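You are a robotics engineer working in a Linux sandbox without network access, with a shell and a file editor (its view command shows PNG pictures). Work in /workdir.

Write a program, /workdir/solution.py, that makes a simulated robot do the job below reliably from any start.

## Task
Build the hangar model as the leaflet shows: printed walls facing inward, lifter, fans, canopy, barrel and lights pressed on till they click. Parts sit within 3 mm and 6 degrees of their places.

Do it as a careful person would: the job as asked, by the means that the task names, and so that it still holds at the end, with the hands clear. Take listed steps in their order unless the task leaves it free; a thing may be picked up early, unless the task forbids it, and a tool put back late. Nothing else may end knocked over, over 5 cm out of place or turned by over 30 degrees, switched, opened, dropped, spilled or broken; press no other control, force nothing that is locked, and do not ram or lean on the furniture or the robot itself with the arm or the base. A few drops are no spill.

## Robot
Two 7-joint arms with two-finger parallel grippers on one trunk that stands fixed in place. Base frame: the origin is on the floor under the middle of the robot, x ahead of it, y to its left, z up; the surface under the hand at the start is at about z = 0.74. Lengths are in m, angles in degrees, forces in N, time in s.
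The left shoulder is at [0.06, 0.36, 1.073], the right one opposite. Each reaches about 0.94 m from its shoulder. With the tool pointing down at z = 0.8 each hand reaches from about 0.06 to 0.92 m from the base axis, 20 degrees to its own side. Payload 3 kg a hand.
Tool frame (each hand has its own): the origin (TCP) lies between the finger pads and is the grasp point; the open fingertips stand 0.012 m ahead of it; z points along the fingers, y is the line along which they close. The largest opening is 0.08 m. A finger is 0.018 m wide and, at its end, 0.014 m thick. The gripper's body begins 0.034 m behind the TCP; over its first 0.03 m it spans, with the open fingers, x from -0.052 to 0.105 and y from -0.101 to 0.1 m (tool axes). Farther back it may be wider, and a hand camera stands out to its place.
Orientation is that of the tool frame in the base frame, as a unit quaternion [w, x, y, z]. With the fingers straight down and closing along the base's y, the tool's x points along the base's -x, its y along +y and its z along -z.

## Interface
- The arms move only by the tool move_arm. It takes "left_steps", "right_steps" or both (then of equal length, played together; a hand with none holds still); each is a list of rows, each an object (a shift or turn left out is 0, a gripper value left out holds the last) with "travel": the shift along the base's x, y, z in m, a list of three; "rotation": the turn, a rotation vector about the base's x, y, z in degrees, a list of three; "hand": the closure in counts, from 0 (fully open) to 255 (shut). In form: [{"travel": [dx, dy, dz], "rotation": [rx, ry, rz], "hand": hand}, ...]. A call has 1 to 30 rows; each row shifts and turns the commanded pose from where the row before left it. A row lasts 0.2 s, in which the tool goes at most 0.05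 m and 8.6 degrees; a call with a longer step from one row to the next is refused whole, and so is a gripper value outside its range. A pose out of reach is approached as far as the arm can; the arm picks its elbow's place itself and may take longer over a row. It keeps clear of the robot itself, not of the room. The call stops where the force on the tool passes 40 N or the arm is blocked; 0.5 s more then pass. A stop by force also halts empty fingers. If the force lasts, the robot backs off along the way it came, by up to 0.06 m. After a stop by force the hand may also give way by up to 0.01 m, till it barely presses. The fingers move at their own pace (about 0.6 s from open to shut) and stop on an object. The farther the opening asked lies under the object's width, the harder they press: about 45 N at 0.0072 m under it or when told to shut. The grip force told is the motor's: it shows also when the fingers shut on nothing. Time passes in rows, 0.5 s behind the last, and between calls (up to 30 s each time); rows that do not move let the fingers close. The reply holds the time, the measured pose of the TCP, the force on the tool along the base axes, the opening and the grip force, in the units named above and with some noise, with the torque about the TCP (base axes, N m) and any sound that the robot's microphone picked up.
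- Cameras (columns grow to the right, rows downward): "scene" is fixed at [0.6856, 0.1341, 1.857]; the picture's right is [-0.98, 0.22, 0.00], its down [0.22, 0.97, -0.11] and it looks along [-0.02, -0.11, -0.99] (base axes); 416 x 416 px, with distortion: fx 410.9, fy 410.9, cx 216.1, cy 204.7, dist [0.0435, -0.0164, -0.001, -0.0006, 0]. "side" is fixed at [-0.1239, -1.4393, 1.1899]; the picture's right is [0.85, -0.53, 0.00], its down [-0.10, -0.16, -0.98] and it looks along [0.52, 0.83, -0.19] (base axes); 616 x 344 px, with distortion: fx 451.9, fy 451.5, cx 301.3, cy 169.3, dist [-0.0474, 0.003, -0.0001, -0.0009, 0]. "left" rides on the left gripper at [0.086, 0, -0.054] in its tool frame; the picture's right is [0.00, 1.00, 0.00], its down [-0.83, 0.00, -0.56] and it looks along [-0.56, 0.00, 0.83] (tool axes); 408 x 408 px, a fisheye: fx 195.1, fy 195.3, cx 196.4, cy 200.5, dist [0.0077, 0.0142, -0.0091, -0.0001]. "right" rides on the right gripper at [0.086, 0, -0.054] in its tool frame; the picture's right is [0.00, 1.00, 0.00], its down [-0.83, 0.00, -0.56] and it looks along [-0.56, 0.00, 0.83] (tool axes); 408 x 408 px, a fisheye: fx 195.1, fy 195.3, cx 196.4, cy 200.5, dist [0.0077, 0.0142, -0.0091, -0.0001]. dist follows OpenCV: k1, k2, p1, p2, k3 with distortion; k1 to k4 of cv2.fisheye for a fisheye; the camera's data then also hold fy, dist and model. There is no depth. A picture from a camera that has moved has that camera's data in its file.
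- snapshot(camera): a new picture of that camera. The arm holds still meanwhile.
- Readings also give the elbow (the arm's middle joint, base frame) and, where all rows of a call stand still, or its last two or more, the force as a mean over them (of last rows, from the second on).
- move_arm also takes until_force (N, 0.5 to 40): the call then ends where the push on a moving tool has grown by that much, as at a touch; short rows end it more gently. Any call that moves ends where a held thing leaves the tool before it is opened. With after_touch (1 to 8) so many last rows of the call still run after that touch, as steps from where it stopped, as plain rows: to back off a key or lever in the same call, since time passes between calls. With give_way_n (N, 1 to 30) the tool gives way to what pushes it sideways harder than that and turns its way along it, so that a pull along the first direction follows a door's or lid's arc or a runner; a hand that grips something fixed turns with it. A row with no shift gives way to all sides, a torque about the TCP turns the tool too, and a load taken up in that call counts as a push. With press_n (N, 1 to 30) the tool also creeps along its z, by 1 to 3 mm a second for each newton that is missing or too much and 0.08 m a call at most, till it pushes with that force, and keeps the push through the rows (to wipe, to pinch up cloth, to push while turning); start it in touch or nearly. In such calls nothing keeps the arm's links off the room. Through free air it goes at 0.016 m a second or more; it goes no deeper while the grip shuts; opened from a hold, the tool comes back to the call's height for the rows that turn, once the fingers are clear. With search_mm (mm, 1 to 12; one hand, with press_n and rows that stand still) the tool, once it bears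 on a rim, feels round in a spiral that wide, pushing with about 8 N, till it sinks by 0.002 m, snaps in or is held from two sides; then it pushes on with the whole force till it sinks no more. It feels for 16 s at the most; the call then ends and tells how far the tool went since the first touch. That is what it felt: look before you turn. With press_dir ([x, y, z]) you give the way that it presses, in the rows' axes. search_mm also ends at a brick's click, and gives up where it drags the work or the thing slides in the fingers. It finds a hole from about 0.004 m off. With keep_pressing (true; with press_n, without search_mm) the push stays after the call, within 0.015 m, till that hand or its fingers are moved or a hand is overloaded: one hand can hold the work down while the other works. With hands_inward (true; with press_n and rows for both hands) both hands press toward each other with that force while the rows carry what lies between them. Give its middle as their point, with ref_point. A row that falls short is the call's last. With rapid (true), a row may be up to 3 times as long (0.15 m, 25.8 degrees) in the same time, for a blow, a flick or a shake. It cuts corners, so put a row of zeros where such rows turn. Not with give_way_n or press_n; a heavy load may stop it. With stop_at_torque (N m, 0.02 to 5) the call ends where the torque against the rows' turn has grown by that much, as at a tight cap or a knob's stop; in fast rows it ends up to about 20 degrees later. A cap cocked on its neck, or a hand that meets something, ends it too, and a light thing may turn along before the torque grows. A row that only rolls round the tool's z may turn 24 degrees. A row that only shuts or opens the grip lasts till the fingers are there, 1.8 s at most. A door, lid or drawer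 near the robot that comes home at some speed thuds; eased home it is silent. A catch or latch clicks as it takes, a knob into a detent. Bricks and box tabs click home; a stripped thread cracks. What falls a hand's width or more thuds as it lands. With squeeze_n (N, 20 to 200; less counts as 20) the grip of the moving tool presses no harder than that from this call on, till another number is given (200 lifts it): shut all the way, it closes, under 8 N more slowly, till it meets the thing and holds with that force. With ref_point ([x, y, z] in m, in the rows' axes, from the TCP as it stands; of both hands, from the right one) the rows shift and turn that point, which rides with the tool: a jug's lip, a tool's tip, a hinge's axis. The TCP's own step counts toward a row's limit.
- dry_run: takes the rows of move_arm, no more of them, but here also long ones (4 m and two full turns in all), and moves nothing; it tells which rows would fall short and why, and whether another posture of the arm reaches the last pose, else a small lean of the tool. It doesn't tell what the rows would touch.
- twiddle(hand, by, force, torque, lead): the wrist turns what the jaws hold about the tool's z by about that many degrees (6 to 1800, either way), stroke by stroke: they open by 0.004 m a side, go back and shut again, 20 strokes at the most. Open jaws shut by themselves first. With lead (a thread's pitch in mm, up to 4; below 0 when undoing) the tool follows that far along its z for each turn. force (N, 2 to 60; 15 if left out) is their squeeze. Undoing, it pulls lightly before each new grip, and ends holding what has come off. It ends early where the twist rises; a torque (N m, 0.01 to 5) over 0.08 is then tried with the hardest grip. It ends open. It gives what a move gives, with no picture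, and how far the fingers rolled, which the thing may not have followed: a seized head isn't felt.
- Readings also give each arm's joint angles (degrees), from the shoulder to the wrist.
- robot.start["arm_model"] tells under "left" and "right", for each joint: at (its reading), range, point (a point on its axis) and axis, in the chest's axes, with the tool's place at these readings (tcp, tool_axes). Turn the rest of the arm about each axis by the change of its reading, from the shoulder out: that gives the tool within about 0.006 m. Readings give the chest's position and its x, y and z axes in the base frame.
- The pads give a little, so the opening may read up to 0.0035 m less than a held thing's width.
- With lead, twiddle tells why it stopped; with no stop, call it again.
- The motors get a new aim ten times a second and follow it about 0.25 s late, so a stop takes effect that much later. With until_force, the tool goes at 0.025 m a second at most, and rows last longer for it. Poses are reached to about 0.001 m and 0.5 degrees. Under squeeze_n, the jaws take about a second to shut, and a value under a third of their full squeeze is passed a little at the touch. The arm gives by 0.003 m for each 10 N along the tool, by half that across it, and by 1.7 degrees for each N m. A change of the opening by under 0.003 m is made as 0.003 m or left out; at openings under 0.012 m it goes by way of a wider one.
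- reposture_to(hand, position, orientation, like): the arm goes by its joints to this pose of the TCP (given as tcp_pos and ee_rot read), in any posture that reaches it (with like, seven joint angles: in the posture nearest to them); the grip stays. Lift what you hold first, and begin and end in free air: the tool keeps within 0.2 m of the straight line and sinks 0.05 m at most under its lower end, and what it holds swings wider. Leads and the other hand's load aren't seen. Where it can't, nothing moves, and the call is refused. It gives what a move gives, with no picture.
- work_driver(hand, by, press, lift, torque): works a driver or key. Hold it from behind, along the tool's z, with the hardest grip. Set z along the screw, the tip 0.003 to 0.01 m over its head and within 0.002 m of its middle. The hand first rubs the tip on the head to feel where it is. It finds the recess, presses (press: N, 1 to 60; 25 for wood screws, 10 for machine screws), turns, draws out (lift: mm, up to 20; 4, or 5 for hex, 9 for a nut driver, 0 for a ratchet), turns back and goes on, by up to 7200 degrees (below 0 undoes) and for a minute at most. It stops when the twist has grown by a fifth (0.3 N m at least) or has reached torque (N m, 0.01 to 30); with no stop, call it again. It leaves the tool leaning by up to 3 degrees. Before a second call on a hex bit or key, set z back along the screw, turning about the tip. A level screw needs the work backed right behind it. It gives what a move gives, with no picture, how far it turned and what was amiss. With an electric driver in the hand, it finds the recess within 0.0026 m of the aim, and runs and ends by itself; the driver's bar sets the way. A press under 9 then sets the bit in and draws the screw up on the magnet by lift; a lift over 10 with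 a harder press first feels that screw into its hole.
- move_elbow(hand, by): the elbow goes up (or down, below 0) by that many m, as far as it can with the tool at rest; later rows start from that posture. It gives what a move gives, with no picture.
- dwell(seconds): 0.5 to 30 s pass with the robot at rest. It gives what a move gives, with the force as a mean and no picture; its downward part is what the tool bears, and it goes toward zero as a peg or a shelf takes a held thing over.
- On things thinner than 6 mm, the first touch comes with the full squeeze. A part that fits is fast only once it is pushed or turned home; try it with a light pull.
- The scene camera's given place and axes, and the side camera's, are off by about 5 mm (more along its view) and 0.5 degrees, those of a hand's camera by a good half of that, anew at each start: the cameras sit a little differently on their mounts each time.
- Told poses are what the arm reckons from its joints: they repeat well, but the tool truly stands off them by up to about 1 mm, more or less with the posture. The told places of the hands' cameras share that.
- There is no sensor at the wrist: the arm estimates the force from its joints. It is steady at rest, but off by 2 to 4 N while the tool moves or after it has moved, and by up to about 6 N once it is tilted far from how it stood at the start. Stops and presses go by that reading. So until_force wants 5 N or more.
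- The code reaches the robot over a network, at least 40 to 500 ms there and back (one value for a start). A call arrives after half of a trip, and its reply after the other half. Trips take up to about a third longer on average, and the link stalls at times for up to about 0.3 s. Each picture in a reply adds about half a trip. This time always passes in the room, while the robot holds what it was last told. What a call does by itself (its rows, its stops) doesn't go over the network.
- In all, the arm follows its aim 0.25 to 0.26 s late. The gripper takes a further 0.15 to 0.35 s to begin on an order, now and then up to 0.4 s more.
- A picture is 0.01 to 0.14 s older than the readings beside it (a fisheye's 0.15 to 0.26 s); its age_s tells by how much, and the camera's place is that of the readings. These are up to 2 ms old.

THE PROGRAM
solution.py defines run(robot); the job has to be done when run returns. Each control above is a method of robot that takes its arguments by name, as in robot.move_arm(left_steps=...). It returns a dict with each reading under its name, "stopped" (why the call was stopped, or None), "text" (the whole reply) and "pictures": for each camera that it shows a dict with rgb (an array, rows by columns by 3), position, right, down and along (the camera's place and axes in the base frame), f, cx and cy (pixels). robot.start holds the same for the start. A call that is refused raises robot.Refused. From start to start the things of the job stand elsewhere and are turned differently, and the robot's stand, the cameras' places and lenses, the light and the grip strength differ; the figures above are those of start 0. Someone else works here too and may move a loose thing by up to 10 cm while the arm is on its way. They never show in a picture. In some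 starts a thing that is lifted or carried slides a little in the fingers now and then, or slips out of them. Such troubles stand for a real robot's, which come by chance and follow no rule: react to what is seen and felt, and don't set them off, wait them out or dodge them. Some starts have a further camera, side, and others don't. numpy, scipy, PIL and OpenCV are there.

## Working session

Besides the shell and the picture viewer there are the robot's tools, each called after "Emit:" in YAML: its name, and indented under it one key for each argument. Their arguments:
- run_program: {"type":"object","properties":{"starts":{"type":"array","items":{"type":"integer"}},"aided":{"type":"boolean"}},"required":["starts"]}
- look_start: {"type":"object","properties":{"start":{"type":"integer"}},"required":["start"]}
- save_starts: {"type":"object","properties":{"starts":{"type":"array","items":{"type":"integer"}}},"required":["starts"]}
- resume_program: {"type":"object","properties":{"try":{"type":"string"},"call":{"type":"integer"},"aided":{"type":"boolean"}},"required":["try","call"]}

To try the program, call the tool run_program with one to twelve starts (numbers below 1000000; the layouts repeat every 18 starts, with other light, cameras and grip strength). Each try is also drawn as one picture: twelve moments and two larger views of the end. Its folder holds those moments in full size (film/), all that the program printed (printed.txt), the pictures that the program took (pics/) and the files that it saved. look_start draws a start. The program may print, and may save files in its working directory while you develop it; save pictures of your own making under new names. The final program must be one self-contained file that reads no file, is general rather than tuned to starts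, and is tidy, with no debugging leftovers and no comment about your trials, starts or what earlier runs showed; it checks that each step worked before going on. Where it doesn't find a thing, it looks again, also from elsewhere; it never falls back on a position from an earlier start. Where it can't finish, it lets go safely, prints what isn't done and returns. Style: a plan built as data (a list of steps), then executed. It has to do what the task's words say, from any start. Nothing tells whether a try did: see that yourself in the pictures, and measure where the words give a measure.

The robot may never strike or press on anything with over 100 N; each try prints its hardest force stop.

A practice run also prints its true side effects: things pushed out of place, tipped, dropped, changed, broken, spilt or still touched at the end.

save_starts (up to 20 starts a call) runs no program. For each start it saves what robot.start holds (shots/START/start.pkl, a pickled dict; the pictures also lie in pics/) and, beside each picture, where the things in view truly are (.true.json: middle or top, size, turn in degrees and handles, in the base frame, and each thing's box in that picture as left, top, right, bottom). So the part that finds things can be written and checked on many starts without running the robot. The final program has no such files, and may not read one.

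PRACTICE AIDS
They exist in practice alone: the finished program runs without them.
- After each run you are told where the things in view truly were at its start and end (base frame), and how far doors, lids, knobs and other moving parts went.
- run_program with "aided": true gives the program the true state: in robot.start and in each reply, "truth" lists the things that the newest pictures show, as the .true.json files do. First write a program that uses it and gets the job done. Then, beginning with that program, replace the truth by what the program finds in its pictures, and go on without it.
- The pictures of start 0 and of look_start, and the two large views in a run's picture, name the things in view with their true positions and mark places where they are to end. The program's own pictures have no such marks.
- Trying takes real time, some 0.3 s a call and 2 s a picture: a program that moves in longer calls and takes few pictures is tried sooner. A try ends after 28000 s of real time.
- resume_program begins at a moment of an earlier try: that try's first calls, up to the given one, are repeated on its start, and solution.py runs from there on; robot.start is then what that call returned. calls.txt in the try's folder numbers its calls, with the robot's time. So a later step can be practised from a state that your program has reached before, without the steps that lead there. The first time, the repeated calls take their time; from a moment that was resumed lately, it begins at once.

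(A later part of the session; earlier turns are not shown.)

```bash
cd /workdir && cat src/p3_vision.py src/p4_find.py
```

```text
# ---------------------------------------------------------------- pictures

# Mean and spread of log red/green, log blue/green and log brightness, with the plate's grey as the unit.
PAINTS = {
    "green": ((-0.40, -0.17, -0.30), (0.06, 0.04, 0.45)),
    "wood": ((0.22, -0.33, 0.10), (0.045, 0.06, 0.40)),
    "grey": ((0.00, 0.01, 0.05), (0.035, 0.04, 0.25)),
    "pale": ((0.05, -0.06, 0.10), (0.07, 0.08, 0.40)),
    "white": ((0.03, -0.04, 0.58), (0.06, 0.06, 0.25)),
    "dark": ((-0.02, -0.10, -0.90), (0.11, 0.09, 0.35)),
    "iron": ((0.00, -0.11, -0.65), (0.09, 0.08, 0.35)),
    "slate": ((-0.15, 0.09, -0.75), (0.08, 0.08, 0.40)),
    "blue": ((-0.45, 0.40, -0.30), (0.15, 0.11, 0.40)),
    "red": ((0.75, -0.16, -0.30), (0.20, 0.08, 0.45)),
    "orange": ((0.48, -0.60, -0.30), (0.10, 0.18, 0.40)),
    "amber": ((0.36, -0.90, 0.10), (0.08, 0.27, 0.30)),
    "yellow": ((0.20, -1.10, 0.10), (0.06, 0.20, 0.40)),
    "leaf": ((-0.35, -0.37, -0.70), (0.15, 0.07, 0.35)),
}
GROUNDS = ("green", "wood", "grey")


def told_camera_pose(picture):
    u, _, v = np.linalg.svd(np.array([picture["right"], picture["down"], picture["along"]], float).T)
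    return pose(picture["position"], u @ v)


class View:
    """A picture with its camera. Covers are (shape, pose) of what may stand in front of things."""

    def __init__(self, picture, tool, mount, opening=0.08, grey=100.0):
        self.tool, self.pose, self.grey = tool, tool @ mount, grey
        self.likenesses = {}
        self.focal = np.array([picture["f"], picture.get("fy", picture["f"])], float)
        self.middle = np.array([picture["cx"], picture["cy"]], float)
        self.lens = np.r_[np.asarray(picture.get("dist", []), float), np.zeros(5)]
        self.fisheye = picture.get("model") == "fisheye"
        self.rgb = cv2.GaussianBlur(np.asarray(picture["rgb"], np.float32), (0, 0), 0.7)
        self.covers = gripper_covers(tool, opening)

    def pixels(self, points):
        """Pixels of points given in the camera's axes."""
        x, y, z = np.moveaxis(points, -1, 0)
        k = self.lens
        if self.fisheye:
            r = np.hypot(x, y) + 1e-12
            angle = np.minimum(np.arctan2(r, z), 1.5)
            a = angle ** 2
            scale = angle * (1 + a * (k[0] + a * (k[1] + a * (k[2] + a * k[3])))) / r
            u, v = x * scale, y * scale
        else:
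            x, y = np.clip(x / np.maximum(z, 1e-6), -1.2, 1.2), np.clip(y / np.maximum(z, 1e-6), -1.2, 1.2)
            a = x * x + y * y
            scale = 1 + a * (k[0] + a * (k[1] + a * k[4]))
            u = x * scale + 2 * k[2] * x * y + k[3] * (a + 2 * x * x)
            v = y * scale + 2 * k[3] * x * y + k[2] * (a + 2 * y * y)
        return np.stack([u, v], -1) * self.focal + self.middle

    def project(self, points):
        return self.pixels(apply(inverse(self.pose), points))

    def framed(self, pixels, border=4):
        size = np.array(self.rgb.shape[1::-1])
        inside = ((pixels > border) & (pixels < size - 1 - border)).all(-1)
        if self.fisheye:
            inside &= np.linalg.norm((pixels - self.middle) / self.focal, axis=-1) < FISHEYE_RIM
        return inside

    def uncovered(self, points):
        free = np.ones(len(points), bool)
        for shape, T in self.covers:
            eye, local = apply(inverse(T), self.pose[:3, 3]), apply(inverse(T), points)
            near = np.linalg.norm(np.cross(unit(local - eye), shape.centre - eye), axis=1) < shape.radius + COVER_MARGIN
            if near.any():
                free[near] &= ~shape.hides(eye, local[near], COVER_MARGIN)
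        return free

    def behind(self, covers):
        view = copy.copy(self)
        view.covers = self.covers + covers
        return view

    def colours(self, points):
        pixels = self.project(points)
        return sample(self.rgb, pixels[None])[0][self.framed(pixels) & self.uncovered(points)]

    def mask(self, covers):
        """1 where neither the view's own covers nor these are in the picture."""
        mask = np.uint8(self.framed(np.indices(self.rgb.shape[1::-1]).T)).copy()
        for shape, T in self.covers + covers:
            to_camera = inverse(self.pose) @ T
            for outline in (apply(to_camera, outline) for solid in shape.solids for outline in solid.outlines):
                if outline[:, 2].max() > 0:
                    cv2.fillPoly(mask, [np.int32(np.round(self.pixels(outline)))], 0)
        return np.float32(cv2.erode(mask, np.ones((5, 5))))

    def likeness(self, paint):
        if paint not in self.likenesses:
            mean, spread = np.float32(PAINTS[paint])
            tone = cv2.transform(np.log(self.rgb / np.float32(self.grey) + 0.1),
                                 np.float32([[1, -1, 0], [0, -1, 1], [1 / 3] * 3]))
            self.likenesses[paint] = (1 + (((tone - mean) / spread) ** 2).sum(-1) / 5) ** -4
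        return self.likenesses[paint]

    def evidence(self, paint):
        """A picture of how much each pixel speaks for (1) or against (-1) the paint."""
        own, ground = self.likeness(paint), sum(self.likeness(p) for p in GROUNDS if p != paint)
        return np.minimum((own - ground) / (own + ground + 0.03), 0.3 if paint == "dark" else 1)


FISHEYE_RIM = 1.08
COVER_MARGIN = 1.0 * MM


def sample(image, pixels, how=cv2.INTER_LINEAR):
    pixels = np.float32(pixels)
    return cv2.remap(image, pixels[..., 0], pixels[..., 1], how, borderMode=cv2.BORDER_REPLICATE)


@dataclass
class Matches:
    """Edge points of a shape, each with the edge found for it in a picture."""
    pixels: np.ndarray
    normals: np.ndarray
    slopes: np.ndarray
    offsets: np.ndarray
    weights: np.ndarray
    lengths: np.ndarray
    index: np.ndarray


def match_edges(view, shape, T, reach):
    """Searches across each visible edge of the shape, up to reach pixels to both sides."""
    to_camera = inverse(view.pose) @ T
    eye = inverse(to_camera)[:3, 3]
    sight = unit(eye - shape.edge)
    a, b = (sight * shape.face_a).sum(1), (sight * shape.face_b).sum(1)
    index = np.flatnonzero((a * b < 0) | (shape.sharp & (np.minimum(a, b) > 0.15)))
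    index = index[view.framed(view.pixels(apply(to_camera, shape.edge[index])))]
    index = index[~shape.hides(eye, shape.edge[index], -0.05 * MM)]
    index = index[view.uncovered(apply(T, shape.edge[index]))]
    if len(index) < 4:
        return None
    points = shape.edge[index]
    pixels = view.pixels(apply(to_camera, points))
    rates = (view.pixels(apply(to_camera, points[:, None] + 1e-5 * np.eye(3))) - pixels[:, None]) / 1e-5
    run = np.einsum("nk,nkj->nj", shape.step[index], rates)
    tangents = unit(run)
    normals = np.c_[tangents[:, 1], -tangents[:, 0]]
    slope = np.einsum("nkj,nj->nk", rates, normals)

    count = int(np.ceil(2 * reach)) + 1
    steps = np.arange(-count - 4, count + 5) / 2
    line = pixels[:, None] + steps[:, None] * normals[:, None]
    colours = sum(sample(view.rgb, line + k * tangents[:, None], cv2.INTER_CUBIC) for k in (-1, 0, 1)) / 3
    rise = colours[:, 6:-2] - colours[:, 2:-6]
    ridge = 2 * colours[:, 4:-4] - colours[:, 8:] - colours[:, :-8]
    tint = shape.tint[index]
    strength = np.einsum("nsc,nc->ns", np.where(shape.stroke[index, None, None], ridge, rise), tint)
    hue = rise - unit(colours[:, 4:-4]) * (rise * unit(colours[:, 4:-4])).sum(2, keepdims=True)
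    plain = np.sqrt((rise ** 2).sum(2) + HUE_WEIGHT * (hue ** 2).sum(2))
    strength = np.where(tint.any(1)[:, None], strength, plain)

    before, here, after = strength[:, :-2], strength[:, 1:-1], strength[:, 2:]
    places = steps[5:-5] + 0.25 * (after - before) / np.maximum(2 * here - before - after, 1e-6)
    merit = np.where((here >= before) & (here > after) & (here > 3), here ** 2 / (here ** 2 + 12 ** 2), 0)
    best = (merit * np.exp(-0.5 * (steps[5:-5] / reach) ** 2)).argmax(1)
    rows = np.arange(len(index))
    found = merit[rows, best]
    return Matches(pixels, normals, np.c_[slope, np.cross(points, slope)], np.where(found > 0, places[rows, best], 0),
                   found, np.minimum(np.linalg.norm(run, axis=1), 4.0), index)


HUE_WEIGHT = 4.0


def fit_edges(views, shape, T, prior=None, reaches=(4, 3, 2, 1.5, 1.5)):
    """Refines a pose on the edges in the views. Gives it with the share of the edges that agree.

    A prior maps a pose to residuals, in standard deviations."""
    share = 0.0
    for reach in reaches:
        found = [m for m in (match_edges(view, shape, T, reach) for view in views) if m]
        if not found:
            return T, 0.0
        slopes, offsets, weights, lengths = (np.concatenate([getattr(m, name) for m in found])
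                                             for name in ("slopes", "offsets", "weights", "lengths"))
        stiffness, pull = np.diag([1 / 0.01 ** 2] * 3 + [1 / 0.2 ** 2] * 3), np.zeros(6)
        if prior:
            now = prior(T)
            rates = np.array([prior(nudged(T, 1e-5 * e)) - now for e in np.eye(6)]).T / 1e-5
            stiffness, pull = stiffness + rates.T @ rates, -rates.T @ now
        twist = np.zeros(6)
        for width in (reach, reach / 2, reach / 3, reach / 3):
            w = weights * lengths / (1 + ((offsets - slopes @ twist) / width) ** 2) ** 2
            twist = np.linalg.solve(stiffness + slopes.T @ (slopes * w[:, None]), pull + slopes.T @ (w * offsets))
        T = nudged(T, twist)
        share = (lengths * weights * np.exp(-0.5 * ((offsets - slopes @ twist) / 0.7) ** 2)).sum() / lengths.sum()
    return T, share


def print_score(views, shape, T):
    """The length of the shape's print that the views bear out, less a share of what they ought to show."""
    found = filter(None, (match_edges(view, shape, T, 1.5) for view in views))
    return sum((m.lengths * (m.weights * np.exp(-0.5 * m.offsets ** 2) - 0.3))[shape.tint[m.index].any(1)].sum()
               for m in found)


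# ---------------------------------------------------------------- finding the base

TABLE_Z = 0.74
PLATE_Z = TABLE_Z + 0.026


def ground_grid(xs, ys, z, cell):
    x, y = np.meshgrid(np.arange(*xs, cell), np.arange(*ys, cell), indexing="ij")
    return np.stack([x, y, np.full(x.shape, z)], -1)


def level_at(z, slack=1 * MM, lean=0.003):
    return lambda T: np.r_[(T[2, 3] - z) / slack, T[2, :2] / lean]


def peaks(image, spacing, count):
    """Flat indices of the highest local maxima above zero."""
    tops = np.flatnonzero((image >= cv2.dilate(image, np.ones((2 * spacing + 1,) * 2))) & (image > 0))
    return tops[np.argsort(-image.ravel()[tops])[:count]]


def find_base(view):
    """Finds the plate by its yellow ring and white arrow. Gives its pose, or None."""
    cell, eye = 1.5 * MM, view.pose[:3, 3]
    grid = ground_grid(eye[0] + np.array([-0.4, 0.4]), eye[1] + np.array([-0.4, 0.4]), PLATE_Z, cell)
    pixels = view.project(grid)
    yellow = np.log(sample(view.rgb, pixels) + 30) @ np.float32([0.5, 0.5, -1])
    lines = np.clip(cv2.GaussianBlur(yellow, (0, 0), 1) - cv2.GaussianBlur(yellow, (0, 0), 5), -0.05, 0.05)
    ring = cv2.circle(np.zeros((81, 81), np.float32), (40, 40), round(RING_RADIUS * MM / cell), 1, 1)
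    arrow = np.array([(88, -29, 0), (88, -19, 0), (92, -24, 0), (97, -24, 0), (92, -41, 0), (92, -7, 0)]) * MM
    for centre in grid.reshape(-1, 3)[peaks(cv2.filter2D(lines * view.framed(pixels), -1, ring), 10, 3)]:
        guesses = [pose(centre) @ turn(Z, yaw) @ pose(-np.r_[RING_CENTRE, 0] * MM) for yaw in range(360)]
        white = np.log(sample(view.rgb, view.project(np.array([apply(T, arrow) for T in guesses]))).min(-1) + 30)
        T, _ = fit_edges([view], BASE.shape, guesses[(white @ [1, 1, 1, 1, -2, -2]).argmax()],
                         level_at(PLATE_Z, 1 * MM, 0.001), (6, 4, 3))
        T, share = fit_edges([view], BASE.shape, T)
        if share > BASE_SHARE:
            return T
    return None


BASE_SHARE = 0.36


def calibrate(views, base):
    """The camera's true place on its mount, from views of the plate. Gives it with the plate's pose."""
    fits = [fit_edges([view], BASE.shape, base, reaches=(8, 6, 4, 3, 2, 1.5, 1.5)) for view in views]
    seen = [(view.pose, inverse(view.pose) @ T) for view, (T, share) in zip(views, fits) if share > BASE_SHARE]
    if len(seen) < 4:
        return None

    def residuals(x):
        correction, T = nudged(np.eye(4), x[:6]), nudged(base, x[6:])
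        misses = [twist_between(T, told @ correction @ plate) / np.repeat([0.4 * MM, 0.002], 3) for told, plate in seen]
        return np.concatenate(misses + [x[:6] / np.repeat([4 * MM, 0.008], 3), level_at(PLATE_Z)(T)])

    best = least_squares(residuals, np.zeros(12), x_scale=MM, loss="soft_l1", f_scale=2)
    return (nudged(np.eye(4), best.x[:6]), nudged(base, best.x[6:])) if np.abs(best.fun).mean() < 2 else None


# ---------------------------------------------------------------- finding the parts

@dataclass(eq=False)
class Thing:
    kind: Kind
    pose: np.ndarray
    built: bool = False

    @property
    def centre(self):
        return apply(self.pose, self.kind.shape.centre)

    @property
    def cover(self):
        return self.kind.shape, self.pose

    def overlaps(self, other):
        return other.kind.shape.distance(apply(inverse(other.pose) @ self.pose, self.kind.shape.skin)).min() < -3 * MM


class Floor:
    """The table with the level slabs that lie on it."""

    def __init__(self, slabs):
        self.slabs = [(inverse(slab.pose), slab.kind.shape.solids[0].corners.max(0), slab.pose[2, 3]) for slab in slabs]

    def height(self, points):
        z = np.full(points.shape[:-1], TABLE_Z)
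        for back, half, top in self.slabs:
            local = np.abs(apply(back, points))
            z[(local[..., 0] < half[0]) & (local[..., 1] < half[1])] = top
        return z

    def lowered(self, points, poses):
        """The poses raised or lowered till the points just touch."""
        placed, poses = apply(poses, points), poses.copy()
        poses[..., 2, 3] += (self.height(placed) - placed[..., 2]).max(-1)
        return poses

    def settled(self, shape, T):
        """How the thing comes to rest from this pose: it leans where it lies across a step."""
        if np.ptp(self.height(apply(T, shape.edge))) == 0:
            return self.lowered(shape.edge, T)
        middle = np.average(shape.skin, 0, np.linalg.norm(shape.patch, axis=1))
        ways = [np.zeros(3)] + [turn(Z, a)[:3, 0] for a in range(0, 360, 30)]
        for step in [3 * MM] * 6 + [1 * MM] * 4:
            poses = np.array([swung(T, way * step / shape.radius, apply(T, middle)) for way in ways])
            poses = self.lowered(shape.edge, poses)
            T = poses[apply(poses, [middle])[:, 0, 2].argmin()]
        return T


def resting(shape, T, slack=0.15 * MM):
    """A prior that keeps the height and, unless the thing leans, its tilt."""
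    up, height = T[2, :3], apply(T, shape.centre)[2]
    play = 1 if np.abs(up).max() > 0.9999 else 8
    return lambda S: np.r_[apply(S, shape.centre)[2] - height, (S[:2, :3] @ up) * shape.radius * 4 / play] / slack


class Witness:
    """A view's evidence for the paints of a shape, with what is known to be something else left out."""

    def __init__(self, view, covers):
        self.view, self.covers, self.mask, self.layers = view.behind(covers), covers, view.mask(covers), {}
        self.weight = 0.6 * self.mask + 0.4 * view.mask([])

    def says(self, paint, pixels):
        if paint not in self.layers:
            self.layers[paint] = cv2.merge([self.view.evidence(paint) * self.mask, self.weight])
        return sample(self.layers[paint], pixels)


def ground_evidence(witnesses, paint, grid):
    total = 0
    for witness in witnesses:
        nearness = np.linalg.norm(grid - witness.view.pose[:3, 3], axis=-1, keepdims=True) ** -3
        total = total + nearness * witness.says(paint, witness.view.project(grid))
    return np.float32(total[..., 0] / (total[..., 1] + 1))


def paint_score(witnesses, shape, poses, count=None):
    """For each pose: the evidence summed over the shape's pixels, and the number of these pixels."""
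    chosen = np.random.default_rng(0).permutation(len(shape.skin))[:count]
    total = np.zeros((len(poses), 2))
    for paint in set(shape.paint[chosen]) - {None}:
        index = chosen[shape.paint[chosen] == paint]
        for witness in witnesses:
            to_camera = np.float32(inverse(witness.view.pose) @ poses)
            points = apply(to_camera, np.float32(shape.skin[index]))
            facing = -(np.float32(shape.patch[index]) @ to_camera[:, :3, :3].swapaxes(1, 2) * points).sum(-1)
            area = np.maximum(facing, 0) * (points ** 2).sum(-1) ** -1.5 * witness.view.focal.prod()
            total += (witness.says(paint, witness.view.pixels(points)) * area[..., None]).sum(1)
    return total.T * len(shape.skin) / len(chosen)


def spun(poses, angles, pivots, places):
    """Poses turned about upright lines through the pivots, which then go to the places."""
    moves = np.tile(np.eye(4), (len(angles), 1, 1))
    moves[:, :3, :3] = Rotation.from_rotvec(np.outer(angles, Z)).as_matrix()
    moves[:, :2, 3] = (places - (moves[:, :3, :3] @ pivots[..., None])[..., 0])[:, :2]
    return moves @ poses


def differs(kind, A, B):
    shape, angle = kind.shape, gap(A, B)[1]
    if A[:3, 2] @ B[:3, 2] > 0.9:
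        angle = abs(wrapped(angle * kind.fold)) / kind.fold
    return angle > 35 or np.linalg.norm(apply(A, shape.centre) - apply(B, shape.centre)) > 0.015


def distinct(kind, poses, scores, count):
    kept = []
    for k in np.argsort(-scores)[:400]:
        if scores[k] > 0 and len(kept) < count and all(differs(kind, poses[k], T) for T in kept):
            kept.append(poses[k])
    return kept


def guesses(kind, up, witnesses, floor, grid, count, rng):
    """Poses with this axis up that fit the paints, drawn at random from where the paints show and then improved."""
    shape = kind.shape
    rest = swung(np.eye(4), swing_onto(up, Z), shape.centre)
    rest[2, 3] -= apply(rest, shape.corners)[:, 2].min()
    skin, facing = apply(rest, shape.skin), np.where(np.isin(shape.paint, ("dark", None)), -1, unit(shape.patch) @ up)
    upward = facing > facing.max() - 0.5
    middle = apply(rest, shape.centre) * (1, 1, 0)
    foot = apply(inverse(rest), [middle] if shape.radius < 0.05 else apply(rest, shape.corners) * (1, 1, 0))
    drawn = []
    for paint in sorted(set(shape.paint[upward])):
        points = skin[upward & (shape.paint == paint)]
        cells = np.dstack([grid[..., :2], floor.height(grid) + 0.9 * points[:, 2].mean()])
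        shown = np.maximum(ground_evidence(witnesses, paint, cells) + 0.3, 0) ** 2
        odds = np.float64(shown / (cv2.GaussianBlur(shown, (0, 0), 5) + 0.05)).ravel() + 1e-9
        places = rng.choice(cells.reshape(-1, 3), count * int(100 + 5 * shape.radius / MM), p=odds / odds.sum())
        drawn.append(spun(rest, rng.uniform(0, 2 * np.pi, len(places)), rng.choice(points, len(places)), places))
    poses = floor.lowered(foot, np.concatenate(drawn))
    score, area = paint_score(witnesses, shape, poses, 80)
    poses = np.array(distinct(kind, poses, score + 0.5 * area, count))
    for step in (6, 6, 4, 3, 2, 1.2, 0.8) * (len(poses) > 0):
        tries = np.repeat(poses, 24, 0)
        noise = rng.normal(0, step * MM, (len(tries), 3)) * (np.arange(len(tries)) % 24 > 0)[:, None]
        pivots = apply(tries, [shape.centre])[:, 0]
        tries = floor.lowered(foot, spun(tries, 2 * noise[:, 2] / shape.radius, pivots, pivots + noise))
        scores = paint_score(witnesses, shape, tries, 200)[0].reshape(-1, 24)
        poses = tries[24 * np.arange(len(poses)) + scores.argmax(1)]
    return list(poses)


@dataclass
class Sighting:
    pose: np.ndarray
    paint: float
    edges: float
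    merit: float

    @property
    def quality(self):
        return self.paint + 2 * self.edges


def sightings(kind, witnesses, floor, grid, count=1):
    """Up to count things of the kind on the grid. Each is a list of readings of its pose, the likeliest first."""
    shape, rng, found = kind.shape, np.random.default_rng(1), []
    poses = np.array([T for up in kind.ups for T in guesses(kind, up, witnesses, floor, grid, 6 + 4 * count, rng)])
    if not len(poses):
        return []
    score, area = paint_score(witnesses, shape, poses)
    centres, left = apply(poses, [shape.centre])[:, 0], score > 0
    for other, T in witnesses[0].covers:
        left &= other.distance(apply(inverse(T) @ poses, shape.skin[::8])).min(1) > -3 * MM
    while left.any() and len(found) < count + 2:
        best = np.where(left, score / (area + 50), 0).argmax()
        rivals = left & (np.linalg.norm((centres - centres[best])[:, :2], axis=1) < max(0.02, 0.7 * shape.radius))
        left &= ~rivals
        sizes = [paint_score([witness], shape, poses[[best]], 200)[1, 0] for witness in witnesses]
        near = [witnesses[k] for k in np.argsort(sizes)[::-1][:3]]
        kept = distinct(kind, poses, np.where(rivals, score - 0.5 * score[rivals].max(), 0), 12)
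        found.append(judged(kind, near, [floor.settled(shape, T) for T in kept]))
    return sorted(found, key=lambda readings: -readings[0].quality)[:count]


def judged(kind, witnesses, poses):
    """Fits each pose to the edges and sorts the results by how well they explain the pictures."""
    shape, views = kind.shape, [witness.view for witness in witnesses]
    if kind is PILLAR:
        poses = [T @ turn(Z, a) for T in poses for a in (range(0, 90, 15) if T[2, 2] > 0.9 else [0])]
    fits = [fit_edges(views, shape, T, resting(shape, T), (4, 3, 2, 1.5)) for T in poses]
    if kind.fold == ROUND:
        T = max(fits, key=lambda fit: fit[1])[0]
        T = swung(T, np.pi * T[:3, 0], apply(T, shape.centre))
        fits.append(fit_edges(views, shape, T, resting(shape, T), (2, 1.5)))
    score, area = paint_score(witnesses, shape, np.array([T for T, _ in fits]))
    readings = [Sighting(T, s / (a + 1), share, 0.5 * s / (area.max() + 1) + share)
                for (T, share), s, a in zip(fits, score, area)]
    return sorted(readings, key=lambda reading: -reading.merit)
```

```bash
cd /workdir && cat src/p5_arm.py src/p6_plan.py
```

```text
# ---------------------------------------------------------------- the arms

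DOWN = turn(Y, 180)
ROW_TRAVEL, ROW_SINK, ROW_TURN, MAX_ROWS = 0.035, 0.015, 8.0, 30
FULL_OPENING = 0.08
TOOL_LENGTH, WRIST_OFFSET, WRIST_REACH = 0.207, 0.088, 0.71
TOUCH_FORCE = 8


class Trouble(Exception):
    """Something went otherwise than planned; the step is tried again from what is seen."""


def tool_pose(position, yaw=0.0, pitch=0.0):
    """Fingers down; the camera looks toward the yaw, and the pitch swings the fingers that way."""
    return pose(position) @ turn(Z, yaw) @ turn(Y, -pitch) @ DOWN


class Arm:
    """One arm. It keeps track of the pose it was last told (aim) and of what it holds."""

    def __init__(self, robot, hand):
        self.robot, self.hand, self.side = robot, hand, SIDE[hand]
        self.reply = robot.start
        self.aim = self.tool
        chest = pose(robot.start["chest position"], np.transpose(robot.start["chest axes"]))
        self.shoulder = apply(chest, robot.start["arm_model"][hand]["point"][0])
        self.home = tool_pose(self.shoulder + (0.33, -0.02 * self.side, -0.07))
        self.mount = inverse(self.tool) @ told_camera_pose(robot.snapshot(camera=hand)["pictures"][hand])
        self.grey = 100.0
        self.load = self.grasp = self.source = None
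        self.clicks = 0

    def reading(self, name):
        return np.array(self.reply[f"{self.hand}_{name}"])

    @property
    def tool(self):
        return pose(self.reading("tcp_pos"), Rotation.from_quat(np.roll(self.reading("ee_rot"), -1)).as_matrix())

    @property
    def opening(self):
        return float(self.reading("opening"))

    def wrist(self, tools):
        """The way from the shoulder to the wrist joint."""
        z = tools[..., :3, 2]
        flange = tools[..., :3, 3] - TOOL_LENGTH * z - self.shoulder
        return flange - WRIST_OFFSET * unit(flange - z * (flange * z).sum(-1, keepdims=True))

    def joint_points(self, tool):
        return self.shoulder + self.wrist(tool) + JOINT_POINTS

    def posture(self, tools):
        """The wrist's distance from the shoulder, the tool's lean, and its yaw with the arm's own heading."""
        x, z, wrist = tools[..., :3, 0], tools[..., :3, 2], self.wrist(tools)
        ahead = heading(wrist.T)
        yaw = heading(((z - Z) * -x[..., 2:] / (1 - z[..., 2:] + 1e-9) - x).T)
        middle = ahead - 45 * self.side
        lean = np.degrees(np.arccos(np.clip(-z[..., 2], -1, 1)))
        return np.linalg.norm(wrist, axis=-1), lean, middle + wrapped(yaw - middle), ahead

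    def strain(self, tools):
        """A cost for standing at each tool pose; infinite out of reach."""
        stretch, lean, yaw, ahead = self.posture(tools)
        twist = np.abs(yaw - ahead + 45 * self.side)
        cost = stretch + np.maximum(stretch - 0.66, 0) / 0.04 + lean / 40 + np.abs(yaw - ahead) / 400
        return np.where((stretch < WRIST_REACH) & (stretch > 0.24) & (twist < 152 - lean / 2) & (lean < 56),
                        cost, np.inf)

    def between(self, A, B, travel=ROW_TRAVEL, swing=ROW_TURN):
        """Poses from A to B that turn the way the wrist can go."""
        a, b = (np.r_[T[:3, 3], swing_onto(-Z, T[:3, 2]), self.posture(T)[2]] for T in (A, B))
        angle = np.degrees(np.linalg.norm(b[3:6] - a[3:6])) + abs(b[6] - a[6])
        n = int(np.ceil(max(np.linalg.norm(b[:3] - a[:3]) / travel, angle / swing, 1)))
        return [pose(c[:3], cv2.Rodrigues(c[3:6])[0]) @ turn(Z, c[6]) @ DOWN for c in np.linspace(a, b, n + 1)[1:]]

    def rows(self, poses):
        return {f"{self.hand}_steps": [{"travel": (B[:3, 3] - A[:3, 3]).tolist(),
                                        "rotation": np.degrees(rotation_vector(B[:3, :3] @ A[:3, :3].T)).tolist()}
                                       for A, B in zip([self.aim] + poses, poses)]}

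    def can_reach(self, *waypoints):
        poses = [self.aim]
        for T in waypoints:
            poses += self.between(poses[-1], T, 0.3, 45)
        try:
            return "fall short" not in self.robot.dry_run(**self.rows(poses[1:]))["text"]
        except self.robot.Refused:
            return False

    def command(self, **arguments):
        try:
            self.reply = self.robot.move_arm(**arguments)
        except self.robot.Refused as refusal:
            raise Trouble(f"the {self.hand} arm refuses: {refusal}") from refusal
        self.clicks += any(word in str(self.reply.get("heard")) for word in ("snap", "click"))
        return self.reply["stopped"]

    def send(self, poses, **options):
        """Plays the poses. Tells why the arm stopped on the way, if it did."""
        for k in range(0, len(poses), MAX_ROWS):
            part, start = poses[k:k + MAX_ROWS], self.aim
            stopped, self.aim = self.command(**self.rows(part), **options), part[-1]
            if stopped and "row's line" in stopped:
                way = unit(part[-1][:3, 3] - start[:3, 3])
                self.aim = shifted(start, way * (way @ (self.tool - start)[:3, 3]))
            elif stopped or gap(self.aim, self.tool)[0] > 0.015 or gap(self.aim, self.tool)[1] > 5:
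                stopped, self.aim = stopped or "it fell short", self.tool
            if stopped:
                return stopped
        return None

    def move(self, *waypoints, travel=ROW_TRAVEL):
        poses = [self.aim]
        for T in waypoints:
            sinking = T[2, 3] < poses[-1][2, 3] - MM
            poses += self.between(poses[-1], T, min(travel, ROW_SINK) if sinking else travel) + [T]
        stopped = self.send(poses[1:] + poses[-1:])
        if stopped:
            raise Trouble(f"the {self.hand} arm: {stopped}")

    def feel(self, shift, force=TOUCH_FORCE, travel=1.5 * MM):
        """Goes straight on till the tool meets that force. Tells whether it did."""
        stopped = self.send(self.between(self.aim, shifted(self.aim, shift), travel), until_force=force)
        if stopped and "force" not in stopped:
            raise Trouble(f"the {self.hand} arm: {stopped}")
        return bool(stopped)

    def settle(self, goal, point=(0, 0, 0), within=0.25 * MM):
        """Comes down toward the goal in small steps, each of which makes up for what the point (tool axes) missed."""
        for rest, gain in ((3 * MM, 1), (2 * MM, 0.7), (1.3 * MM, 0.6), (0.6 * MM, 0.6), (0, 0.6)):
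            roll = np.degrees(twist_between(self.tool, goal)[5])
            miss = apply(goal, point) - apply(self.tool @ turn(Z, roll), point)
            if np.linalg.norm(miss[:2]) < within and abs(roll) < within / MM and miss[2] > -3 * MM:
                return
            self.move(shifted(self.aim @ turn(Z, gain * roll), np.r_[gain * miss[:2], min(0, miss[2] + rest)]))

    def feel_round(self):
        """Bears on a rim and circles till the held part sinks."""
        self.send([self.aim] * 10, press_n=10, search_mm=3, press_dir=[0, 0, -1])

    def grip(self, opening):
        counts = int(np.clip(255 * (1 - opening / FULL_OPENING), 0, 255))
        if self.command(**{f"{self.hand}_steps": [{"hand": counts}, {}, {}, {}]}):
            self.aim = self.tool

    def look(self):
        picture = self.robot.snapshot(camera=self.hand)["pictures"][self.hand]
        return View(picture, self.tool, self.mount, self.opening, self.grey)


# ---------------------------------------------------------------- room for the hand

TABLE_HALF_WIDTH, TABLE_BEHIND, TABLE_IN_FRONT = 0.62, 0.37, 0.38


class Relief:
    """The height of everything on the table. Beyond the table's sides and back, nothing may go."""
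    CELL = 1.5 * MM

    def __init__(self, middle, things):
        self.origin, self.front = middle[:2] - (0.55, TABLE_HALF_WIDTH), middle[0] - TABLE_IN_FRONT
        self.grid = ground_grid((self.origin[0], middle[0] + TABLE_BEHIND),
                                (self.origin[1], middle[1] + TABLE_HALF_WIDTH), 0, self.CELL)
        heights = np.full(self.grid.shape[:2], TABLE_Z, np.float32)
        heights[-1] = heights[:, 0] = heights[:, -1] = 2
        for thing in things:
            for solid in thing.kind.shape.solids:
                i, j = self.cells(apply(thing.pose, solid.corners))
                patch = np.s_[max(i.min() - 1, 0):i.max() + 2, max(j.min() - 1, 0):j.max() + 2]
                normals = solid.normals @ thing.pose[:3, :3].T
                rise = np.where(np.abs(normals[:, 2]) < 1e-6, 1e-6, normals[:, 2])
                offsets = solid.offsets + self.CELL / 2 * np.linalg.norm(normals[:, :2], axis=1)
                cuts = (offsets - (self.grid[patch] - thing.pose[:3, 3]) @ normals.T) / rise
                top, bottom = cuts[..., rise > 0].min(-1), cuts[..., rise < 0].max(-1)
                heights[patch] = np.maximum(heights[patch], np.where(top > bottom, top, 0))
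        self.maps = {0: heights}

    def cells(self, points):
        index = np.int32((points[..., :2] - self.origin) / self.CELL + 0.5)
        return tuple(np.clip(index[..., k], 0, self.grid.shape[k] - 1) for k in (0, 1))

    def clearance(self, points, margin):
        """How high the lowest of the points stands over all that is within the margin (mm) of it sideways."""
        if margin not in self.maps:
            size = 2 * round(margin * MM / self.CELL) + 1
            self.maps[margin] = cv2.dilate(self.maps[0], cv2.getStructuringElement(cv2.MORPH_ELLIPSE, (size, size)))
        return (points[..., 2] - self.maps[margin][self.cells(points)]).min(-1)

    def crowding(self, tool, hold):
        """A cost for how little room the hand has here, and how far the fingers may open."""
        body = apply(tool, BODY_POINTS)
        if self.clearance(body, 3) < 3 * MM:
            return np.inf, None
        cost = 1.5 * (self.clearance(body, 7) < 5 * MM) + 0.4 * (self.clearance(body, 15) < 10 * MM)
        options = [(np.inf, None)]
        for opening in hold.openings:
            fingers, extra = apply(tool, finger_points(hold.width, opening)), 0.5 * (opening < hold.width + 10 * MM)
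            free = self.clearance(fingers, 1.5)
            if free > 0.8 * MM:
                extra += 0.3 * (free < 2 * MM) + (self.clearance(fingers, 4.5) < 0.8 * MM)
                options.append((cost + extra, opening))
        return min(options, key=lambda option: option[0])


# ---------------------------------------------------------------- choosing grasps

@dataclass(eq=False)
class Hold:
    """A way to hold a kind of part: the part's pose in the tool's axes."""
    grasp: np.ndarray
    width: float
    openings: list
    cost: float


@cache
def holds_for(kind):
    holds = []
    for grip, sign, angle, back in itertools.product(kind.grips, (1, -1), range(0, 360, 10), (0, 2.5, 5, 7, 9)):
        y, z = sign * grip.axis, -X if grip.axis[2] else -Z
        tool = pose(np.array(grip.point) * MM, np.c_[np.cross(y, z), y, z]) @ turn(Y, angle)
        tool = tool @ pose(-Z * (PAD_CENTRE + back * MM))
        if (len(kind.ups) == 1 or grip.axis[2]) and abs(wrapped(angle)) > 30:
            continue
        openings = [opening for opening in np.minimum((grip.width + np.array([16, 8])) * MM, FULL_OPENING)
                    if kind.shape.distance(apply(tool, finger_points(opening))).min() > 2.5 * MM]
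        points = apply(tool, np.vstack([BODY_POINTS, finger_points((grip.width + 4) * MM)]))
        points = points[np.linalg.norm(points - kind.shape.centre, axis=1) < kind.shape.radius + 5 * MM]
        if openings and (kind.shape.distance(points) > 1 * MM).all():
            holds.append(Hold(inverse(tool), grip.width * MM, openings, grip.cost + 0.006 * back ** 2))
    return holds


@dataclass
class Stance:
    """An arm at a part: the part's pose as the hold counts it, and how far the fingers open there."""
    cost: float
    arm: Arm = None
    hold: Hold = None
    part: np.ndarray = None
    opening: float = None

    @property
    def tool(self):
        return self.part @ inverse(self.hold.grasp)


NO_STANCE = Stance(np.inf)


@dataclass
class Transfer:
    """One carry of a part. The cost counts the carries that have to follow it, too."""
    cost: float
    pick: Stance = None
    place: Stance = None
    final: bool = False


NO_TRANSFER = Transfer(np.inf)


def cheapest(options, otherwise):
    return min(options, key=lambda option: option.cost, default=otherwise)


class Planner:
    """Finds how to bring a part to its goal, setting it down on the way to take it anew where needed."""

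    def __init__(self, arms, relief, floor, kind, goal, banned):
        self.arms, self.relief, self.floor, self.kind, self.goal, self.banned = arms, relief, floor, kind, goal, banned
        self.holds = holds_for(kind)
        self.tools = np.array([inverse(hold.grasp) for hold in self.holds])
        self.finals, self.known = {}, {}

    def stance(self, arm, hold, parts):
        """The best of these equal poses of the part to hold it at."""
        tools, best = parts @ inverse(hold.grasp), NO_STANCE
        strains = arm.strain(tools) + 3 * np.abs(tools[:, 2, 1])
        for k in np.argsort(strains):
            if strains[k] >= best.cost or abs(tools[k, 2, 1]) > 0.6:
                break
            if any(arm is other and np.less(gap(tools[k], T), (0.02, 12)).all() for other, T in self.banned):
                continue
            if self.relief.clearance(arm.joint_points(tools[k]), 15) < 5 * MM:
                continue
            crowding, opening = self.relief.crowding(tools[k], hold)
            if strains[k] + crowding < best.cost:
                best = Stance(strains[k] + crowding, arm, hold, parts[k], opening)
        return best

    def candidates(self, T):
        """The equal poses of a part at rest, and the holds that come at it from above, the most upright first."""
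        if self.kind.fold == ROUND and abs(T[2, 2]) < 0.99:
            T = T @ turn(Z, heading(T[2]))
        parts = T @ self.kind.symmetries
        rising = np.einsum("pi,hij->phj", parts[:, 2, :3], self.tools[:, :3, :3])
        downward = np.where(np.abs(rising[..., 1]) < (0.1 if self.kind.fold == ROUND else 0.6), -rising[..., 2], 0)
        return parts, [self.holds[k] for k in np.argsort(-downward.max(0), kind="stable") if downward[:, k].max() > 0.55]

    def direct(self, T):
        parts, holds = self.candidates(T)
        best = NO_TRANSFER
        for hold, arm in itertools.product(holds, self.arms):
            lean = np.degrees(np.arccos(np.clip(-hold.grasp[2, 2], -1, 1)))
            if lean > 31 or hold.cost + lean / 15 + 1 > best.cost:
                continue
            if (arm, hold) not in self.finals:
                goals = self.goal @ self.kind.symmetries[:self.kind.fold]
                self.finals[arm, hold] = self.stance(arm, hold, goals)
            place = self.finals[arm, hold]
            cost = hold.cost + lean / 15 + place.cost
            if cost + 0.4 < best.cost:
                pick = self.stance(arm, hold, parts)
                best = cheapest([best, Transfer(cost + pick.cost, pick, place, True)], None)
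        return best

    def ways_down(self, hold):
        """For each side that the part can be set down on from this hold: a cost, its pose at release and at rest."""
        shape, ways = self.kind.shape, {}
        hand = apply(inverse(hold.grasp), np.vstack([HAND.corners, WRIST.corners]))
        fingers = apply(inverse(hold.grasp), finger_points(hold.width))
        closing, outward = hold.grasp[1, :3], -hold.grasp[2, :3]
        for name, up in enumerate((Z, X, -X, Y, -Y)[:1 if len(self.kind.ups) == 1 else 5]):
            if abs(up @ closing) > 0.1 or up @ outward < 0.3:
                continue
            rest = swung(pose(-shape.centre), swing_onto(up, Z), np.zeros(3))
            for tilt in (0, 10) if self.kind is PILLAR else (0, 10, 20):
                T = swung(rest, np.radians(tilt) * unit(swing_onto(rest[:3, :3] @ outward, Z)), np.zeros(3))
                lows = [apply(T, points)[:, 2].min() for points in (shape.corners, fingers, hand)]
                drop = max(0.5 * MM, lows[0] - lows[1] + 1.2 * MM, lows[0] - lows[2] + 5.2 * MM)
                lean = np.degrees(np.arccos(min(1, T[2, :3] @ outward)))
                cost = tilt / 15 + drop / (4 * MM) + lean / 40
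                if drop < 4 * MM and lean < 52 and cost < ways.get(name, [np.inf])[0]:
                    ways[name] = cost, shifted(T, Z * (drop - lows[0])), rest
        return ways

    def spots(self, near):
        """Free places to set the part down on, with room round them."""
        places, spots = self.relief.grid[150:-130:14, 100:-100:14].reshape(-1, 3).copy(), []
        places[:, 2] = self.floor.height(places)
        disc = np.vstack([circle(r, 0) for r in np.arange(2, min(self.kind.shape.radius / MM + 12, 80), 8)]) * MM
        places = places[self.vacant(places[:, None] + disc)]
        costs = np.linalg.norm(places - near, axis=1) + np.linalg.norm(places - self.goal[:3, 3], axis=1)
        for radius in (50, 80, 110):
            costs += np.minimum(-self.relief.clearance(places[:, None] + circle(radius, 0) * MM, 15), 0.03) * 5
        for k in np.argsort(costs):
            if len(spots) < 8 and all(np.linalg.norm(places[k] - spot) > 0.1 for spot in spots):
                spots.append(places[k])
        return spots

    def vacant(self, points):
        """Whether a patch of bare table or bare mat lies under the points."""
        floor = self.floor.height(points)
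        flat = np.concatenate([points[..., :2], floor[..., None]], -1)
        return ((np.ptp(floor, axis=-1) == 0) & (floor.max(-1) < PLATE_Z - 5 * MM)
                & (self.relief.clearance(flat, 7) > -MM) & (points[..., 0].min(-1) > self.relief.front))

    def by_stages(self, T, stages, spots, onward):
        """The best first carry of a way that sets the part down so many times, then goes on as onward says."""
        if not stages:
            return onward(T)
        (parts, holds), options, best = self.candidates(T), {}, NO_TRANSFER
        for hold, arm in itertools.product(holds, self.arms):
            if hold not in self.known:
                self.known[hold] = self.ways_down(hold)
            for name, (cost, release, rest) in self.known[hold].items():
                if hold.cost + cost + 0.4 < options.get((arm, name), [np.inf])[0]:
                    pick = self.stance(arm, hold, parts)
                    if hold.cost + cost + pick.cost < options.get((arm, name), [np.inf])[0]:
                        options[arm, name] = hold.cost + cost + pick.cost, name, pick, release, rest
        for cost, name, pick, release, rest in options.values():
            for (k, spot), yaw in itertools.product(enumerate(spots), range(0, 360, 45)):
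                frame = pose(spot) @ turn(Z, yaw)
                if cost + 0.1 * k + 1.4 > best.cost or not self.vacant(apply(frame @ rest, self.kind.shape.skin)):
                    continue
                place = self.stance(pick.arm, pick.hold, (frame @ release)[None])
                if cost + place.cost + 0.1 * k + 1 < best.cost:
                    key = stages, name, k, yaw % (360 // self.kind.fold) if name == 0 else yaw
                        lying = self.floor.lowered(self.kind.shape.corners, frame @ rest)
                        self.known[key] = self.by_stages(lying, stages - 1, spots, onward).cost
                    best = cheapest([best, Transfer(cost + place.cost + 0.1 * k + self.known[key], pick, place)], None)
        return best

    def next_transfer(self, T):
        best = self.direct(T)
        if best.cost > EASY_COST and self.kind not in WALLS:
            spots = self.spots(T[:3, 3])
            best = cheapest([best, self.by_stages(T, 1, spots, self.direct)], None)
            if best.cost == np.inf:
                best = self.by_stages(T, 2, spots[:4], self.direct)
        return best

    def aside(self, T):
        """A carry that only takes the part out of the way."""
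        spots = [spot for spot in self.spots(T[:3, 3]) if np.linalg.norm(spot - T[:3, 3]) > 0.15]
        return self.by_stages(T, 1, spots, lambda _: Transfer(1))

    def drag(self, T):
        """For a part with no room to be gripped: a stroke of the shut fingertips on its top, toward the open."""
        shape, best = self.kind.shape, NO_TRANSFER
        skin, tips = apply(T, shape.skin), finger_points(0)
        top = skin[skin[:, 2] > skin[:, 2].max() - MM]
        long = np.linalg.svd(top - top.mean(0), full_matrices=False)[2][0]
        points = [top.mean(0) + long * np.ptp(top @ long) * k for k in (0, -0.35, 0.35)]
        around = np.vstack([circle(r, 0) for r in (30, 50, 70, 90)]) * MM + top.mean(0)
        for way in (turn(Z, angle)[:3, 0] * DRAG_LENGTH for angle in range(0, 360, 30)):
            if min(self.relief.clearance(skin + way * k, 0) for k in (0.2, 0.4, 0.6, 0.8, 1.1)) < -2 * MM:
                continue
            hemmed = 10 * np.mean(self.relief.clearance((around + way)[:, None], 7) < 0)
            hemmed += min(self.direct(shifted(T, way)).cost, 10)
            for (k, point), yaw, pitch, arm in itertools.product(enumerate(points), range(0, 360, 15), (0, 15, -15),
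                                                                 self.arms):
                tool = tool_pose(point, yaw, pitch) @ pose(-Z * 12 * MM - X * np.sign(pitch) * 9 * MM)
                tools = np.array([shifted(tool, way * share) for share in np.linspace(0, 1, 5)])
                cost = hemmed + 0.3 * (k > 0) + arm.strain(tools).max()
                if cost < best.cost and self.relief.clearance(apply(tools, np.vstack([BODY_POINTS, tips])), 3).min() > 0.004:
                    hold = Hold(inverse(tool) @ T, 0, [0], 0)
                    best = Transfer(cost, Stance(0, arm, hold, T, 0), Stance(0, arm, hold, shifted(T, way), 0))
        return best


EASY_COST = 4.5
DRAG_LENGTH = 0.06
```

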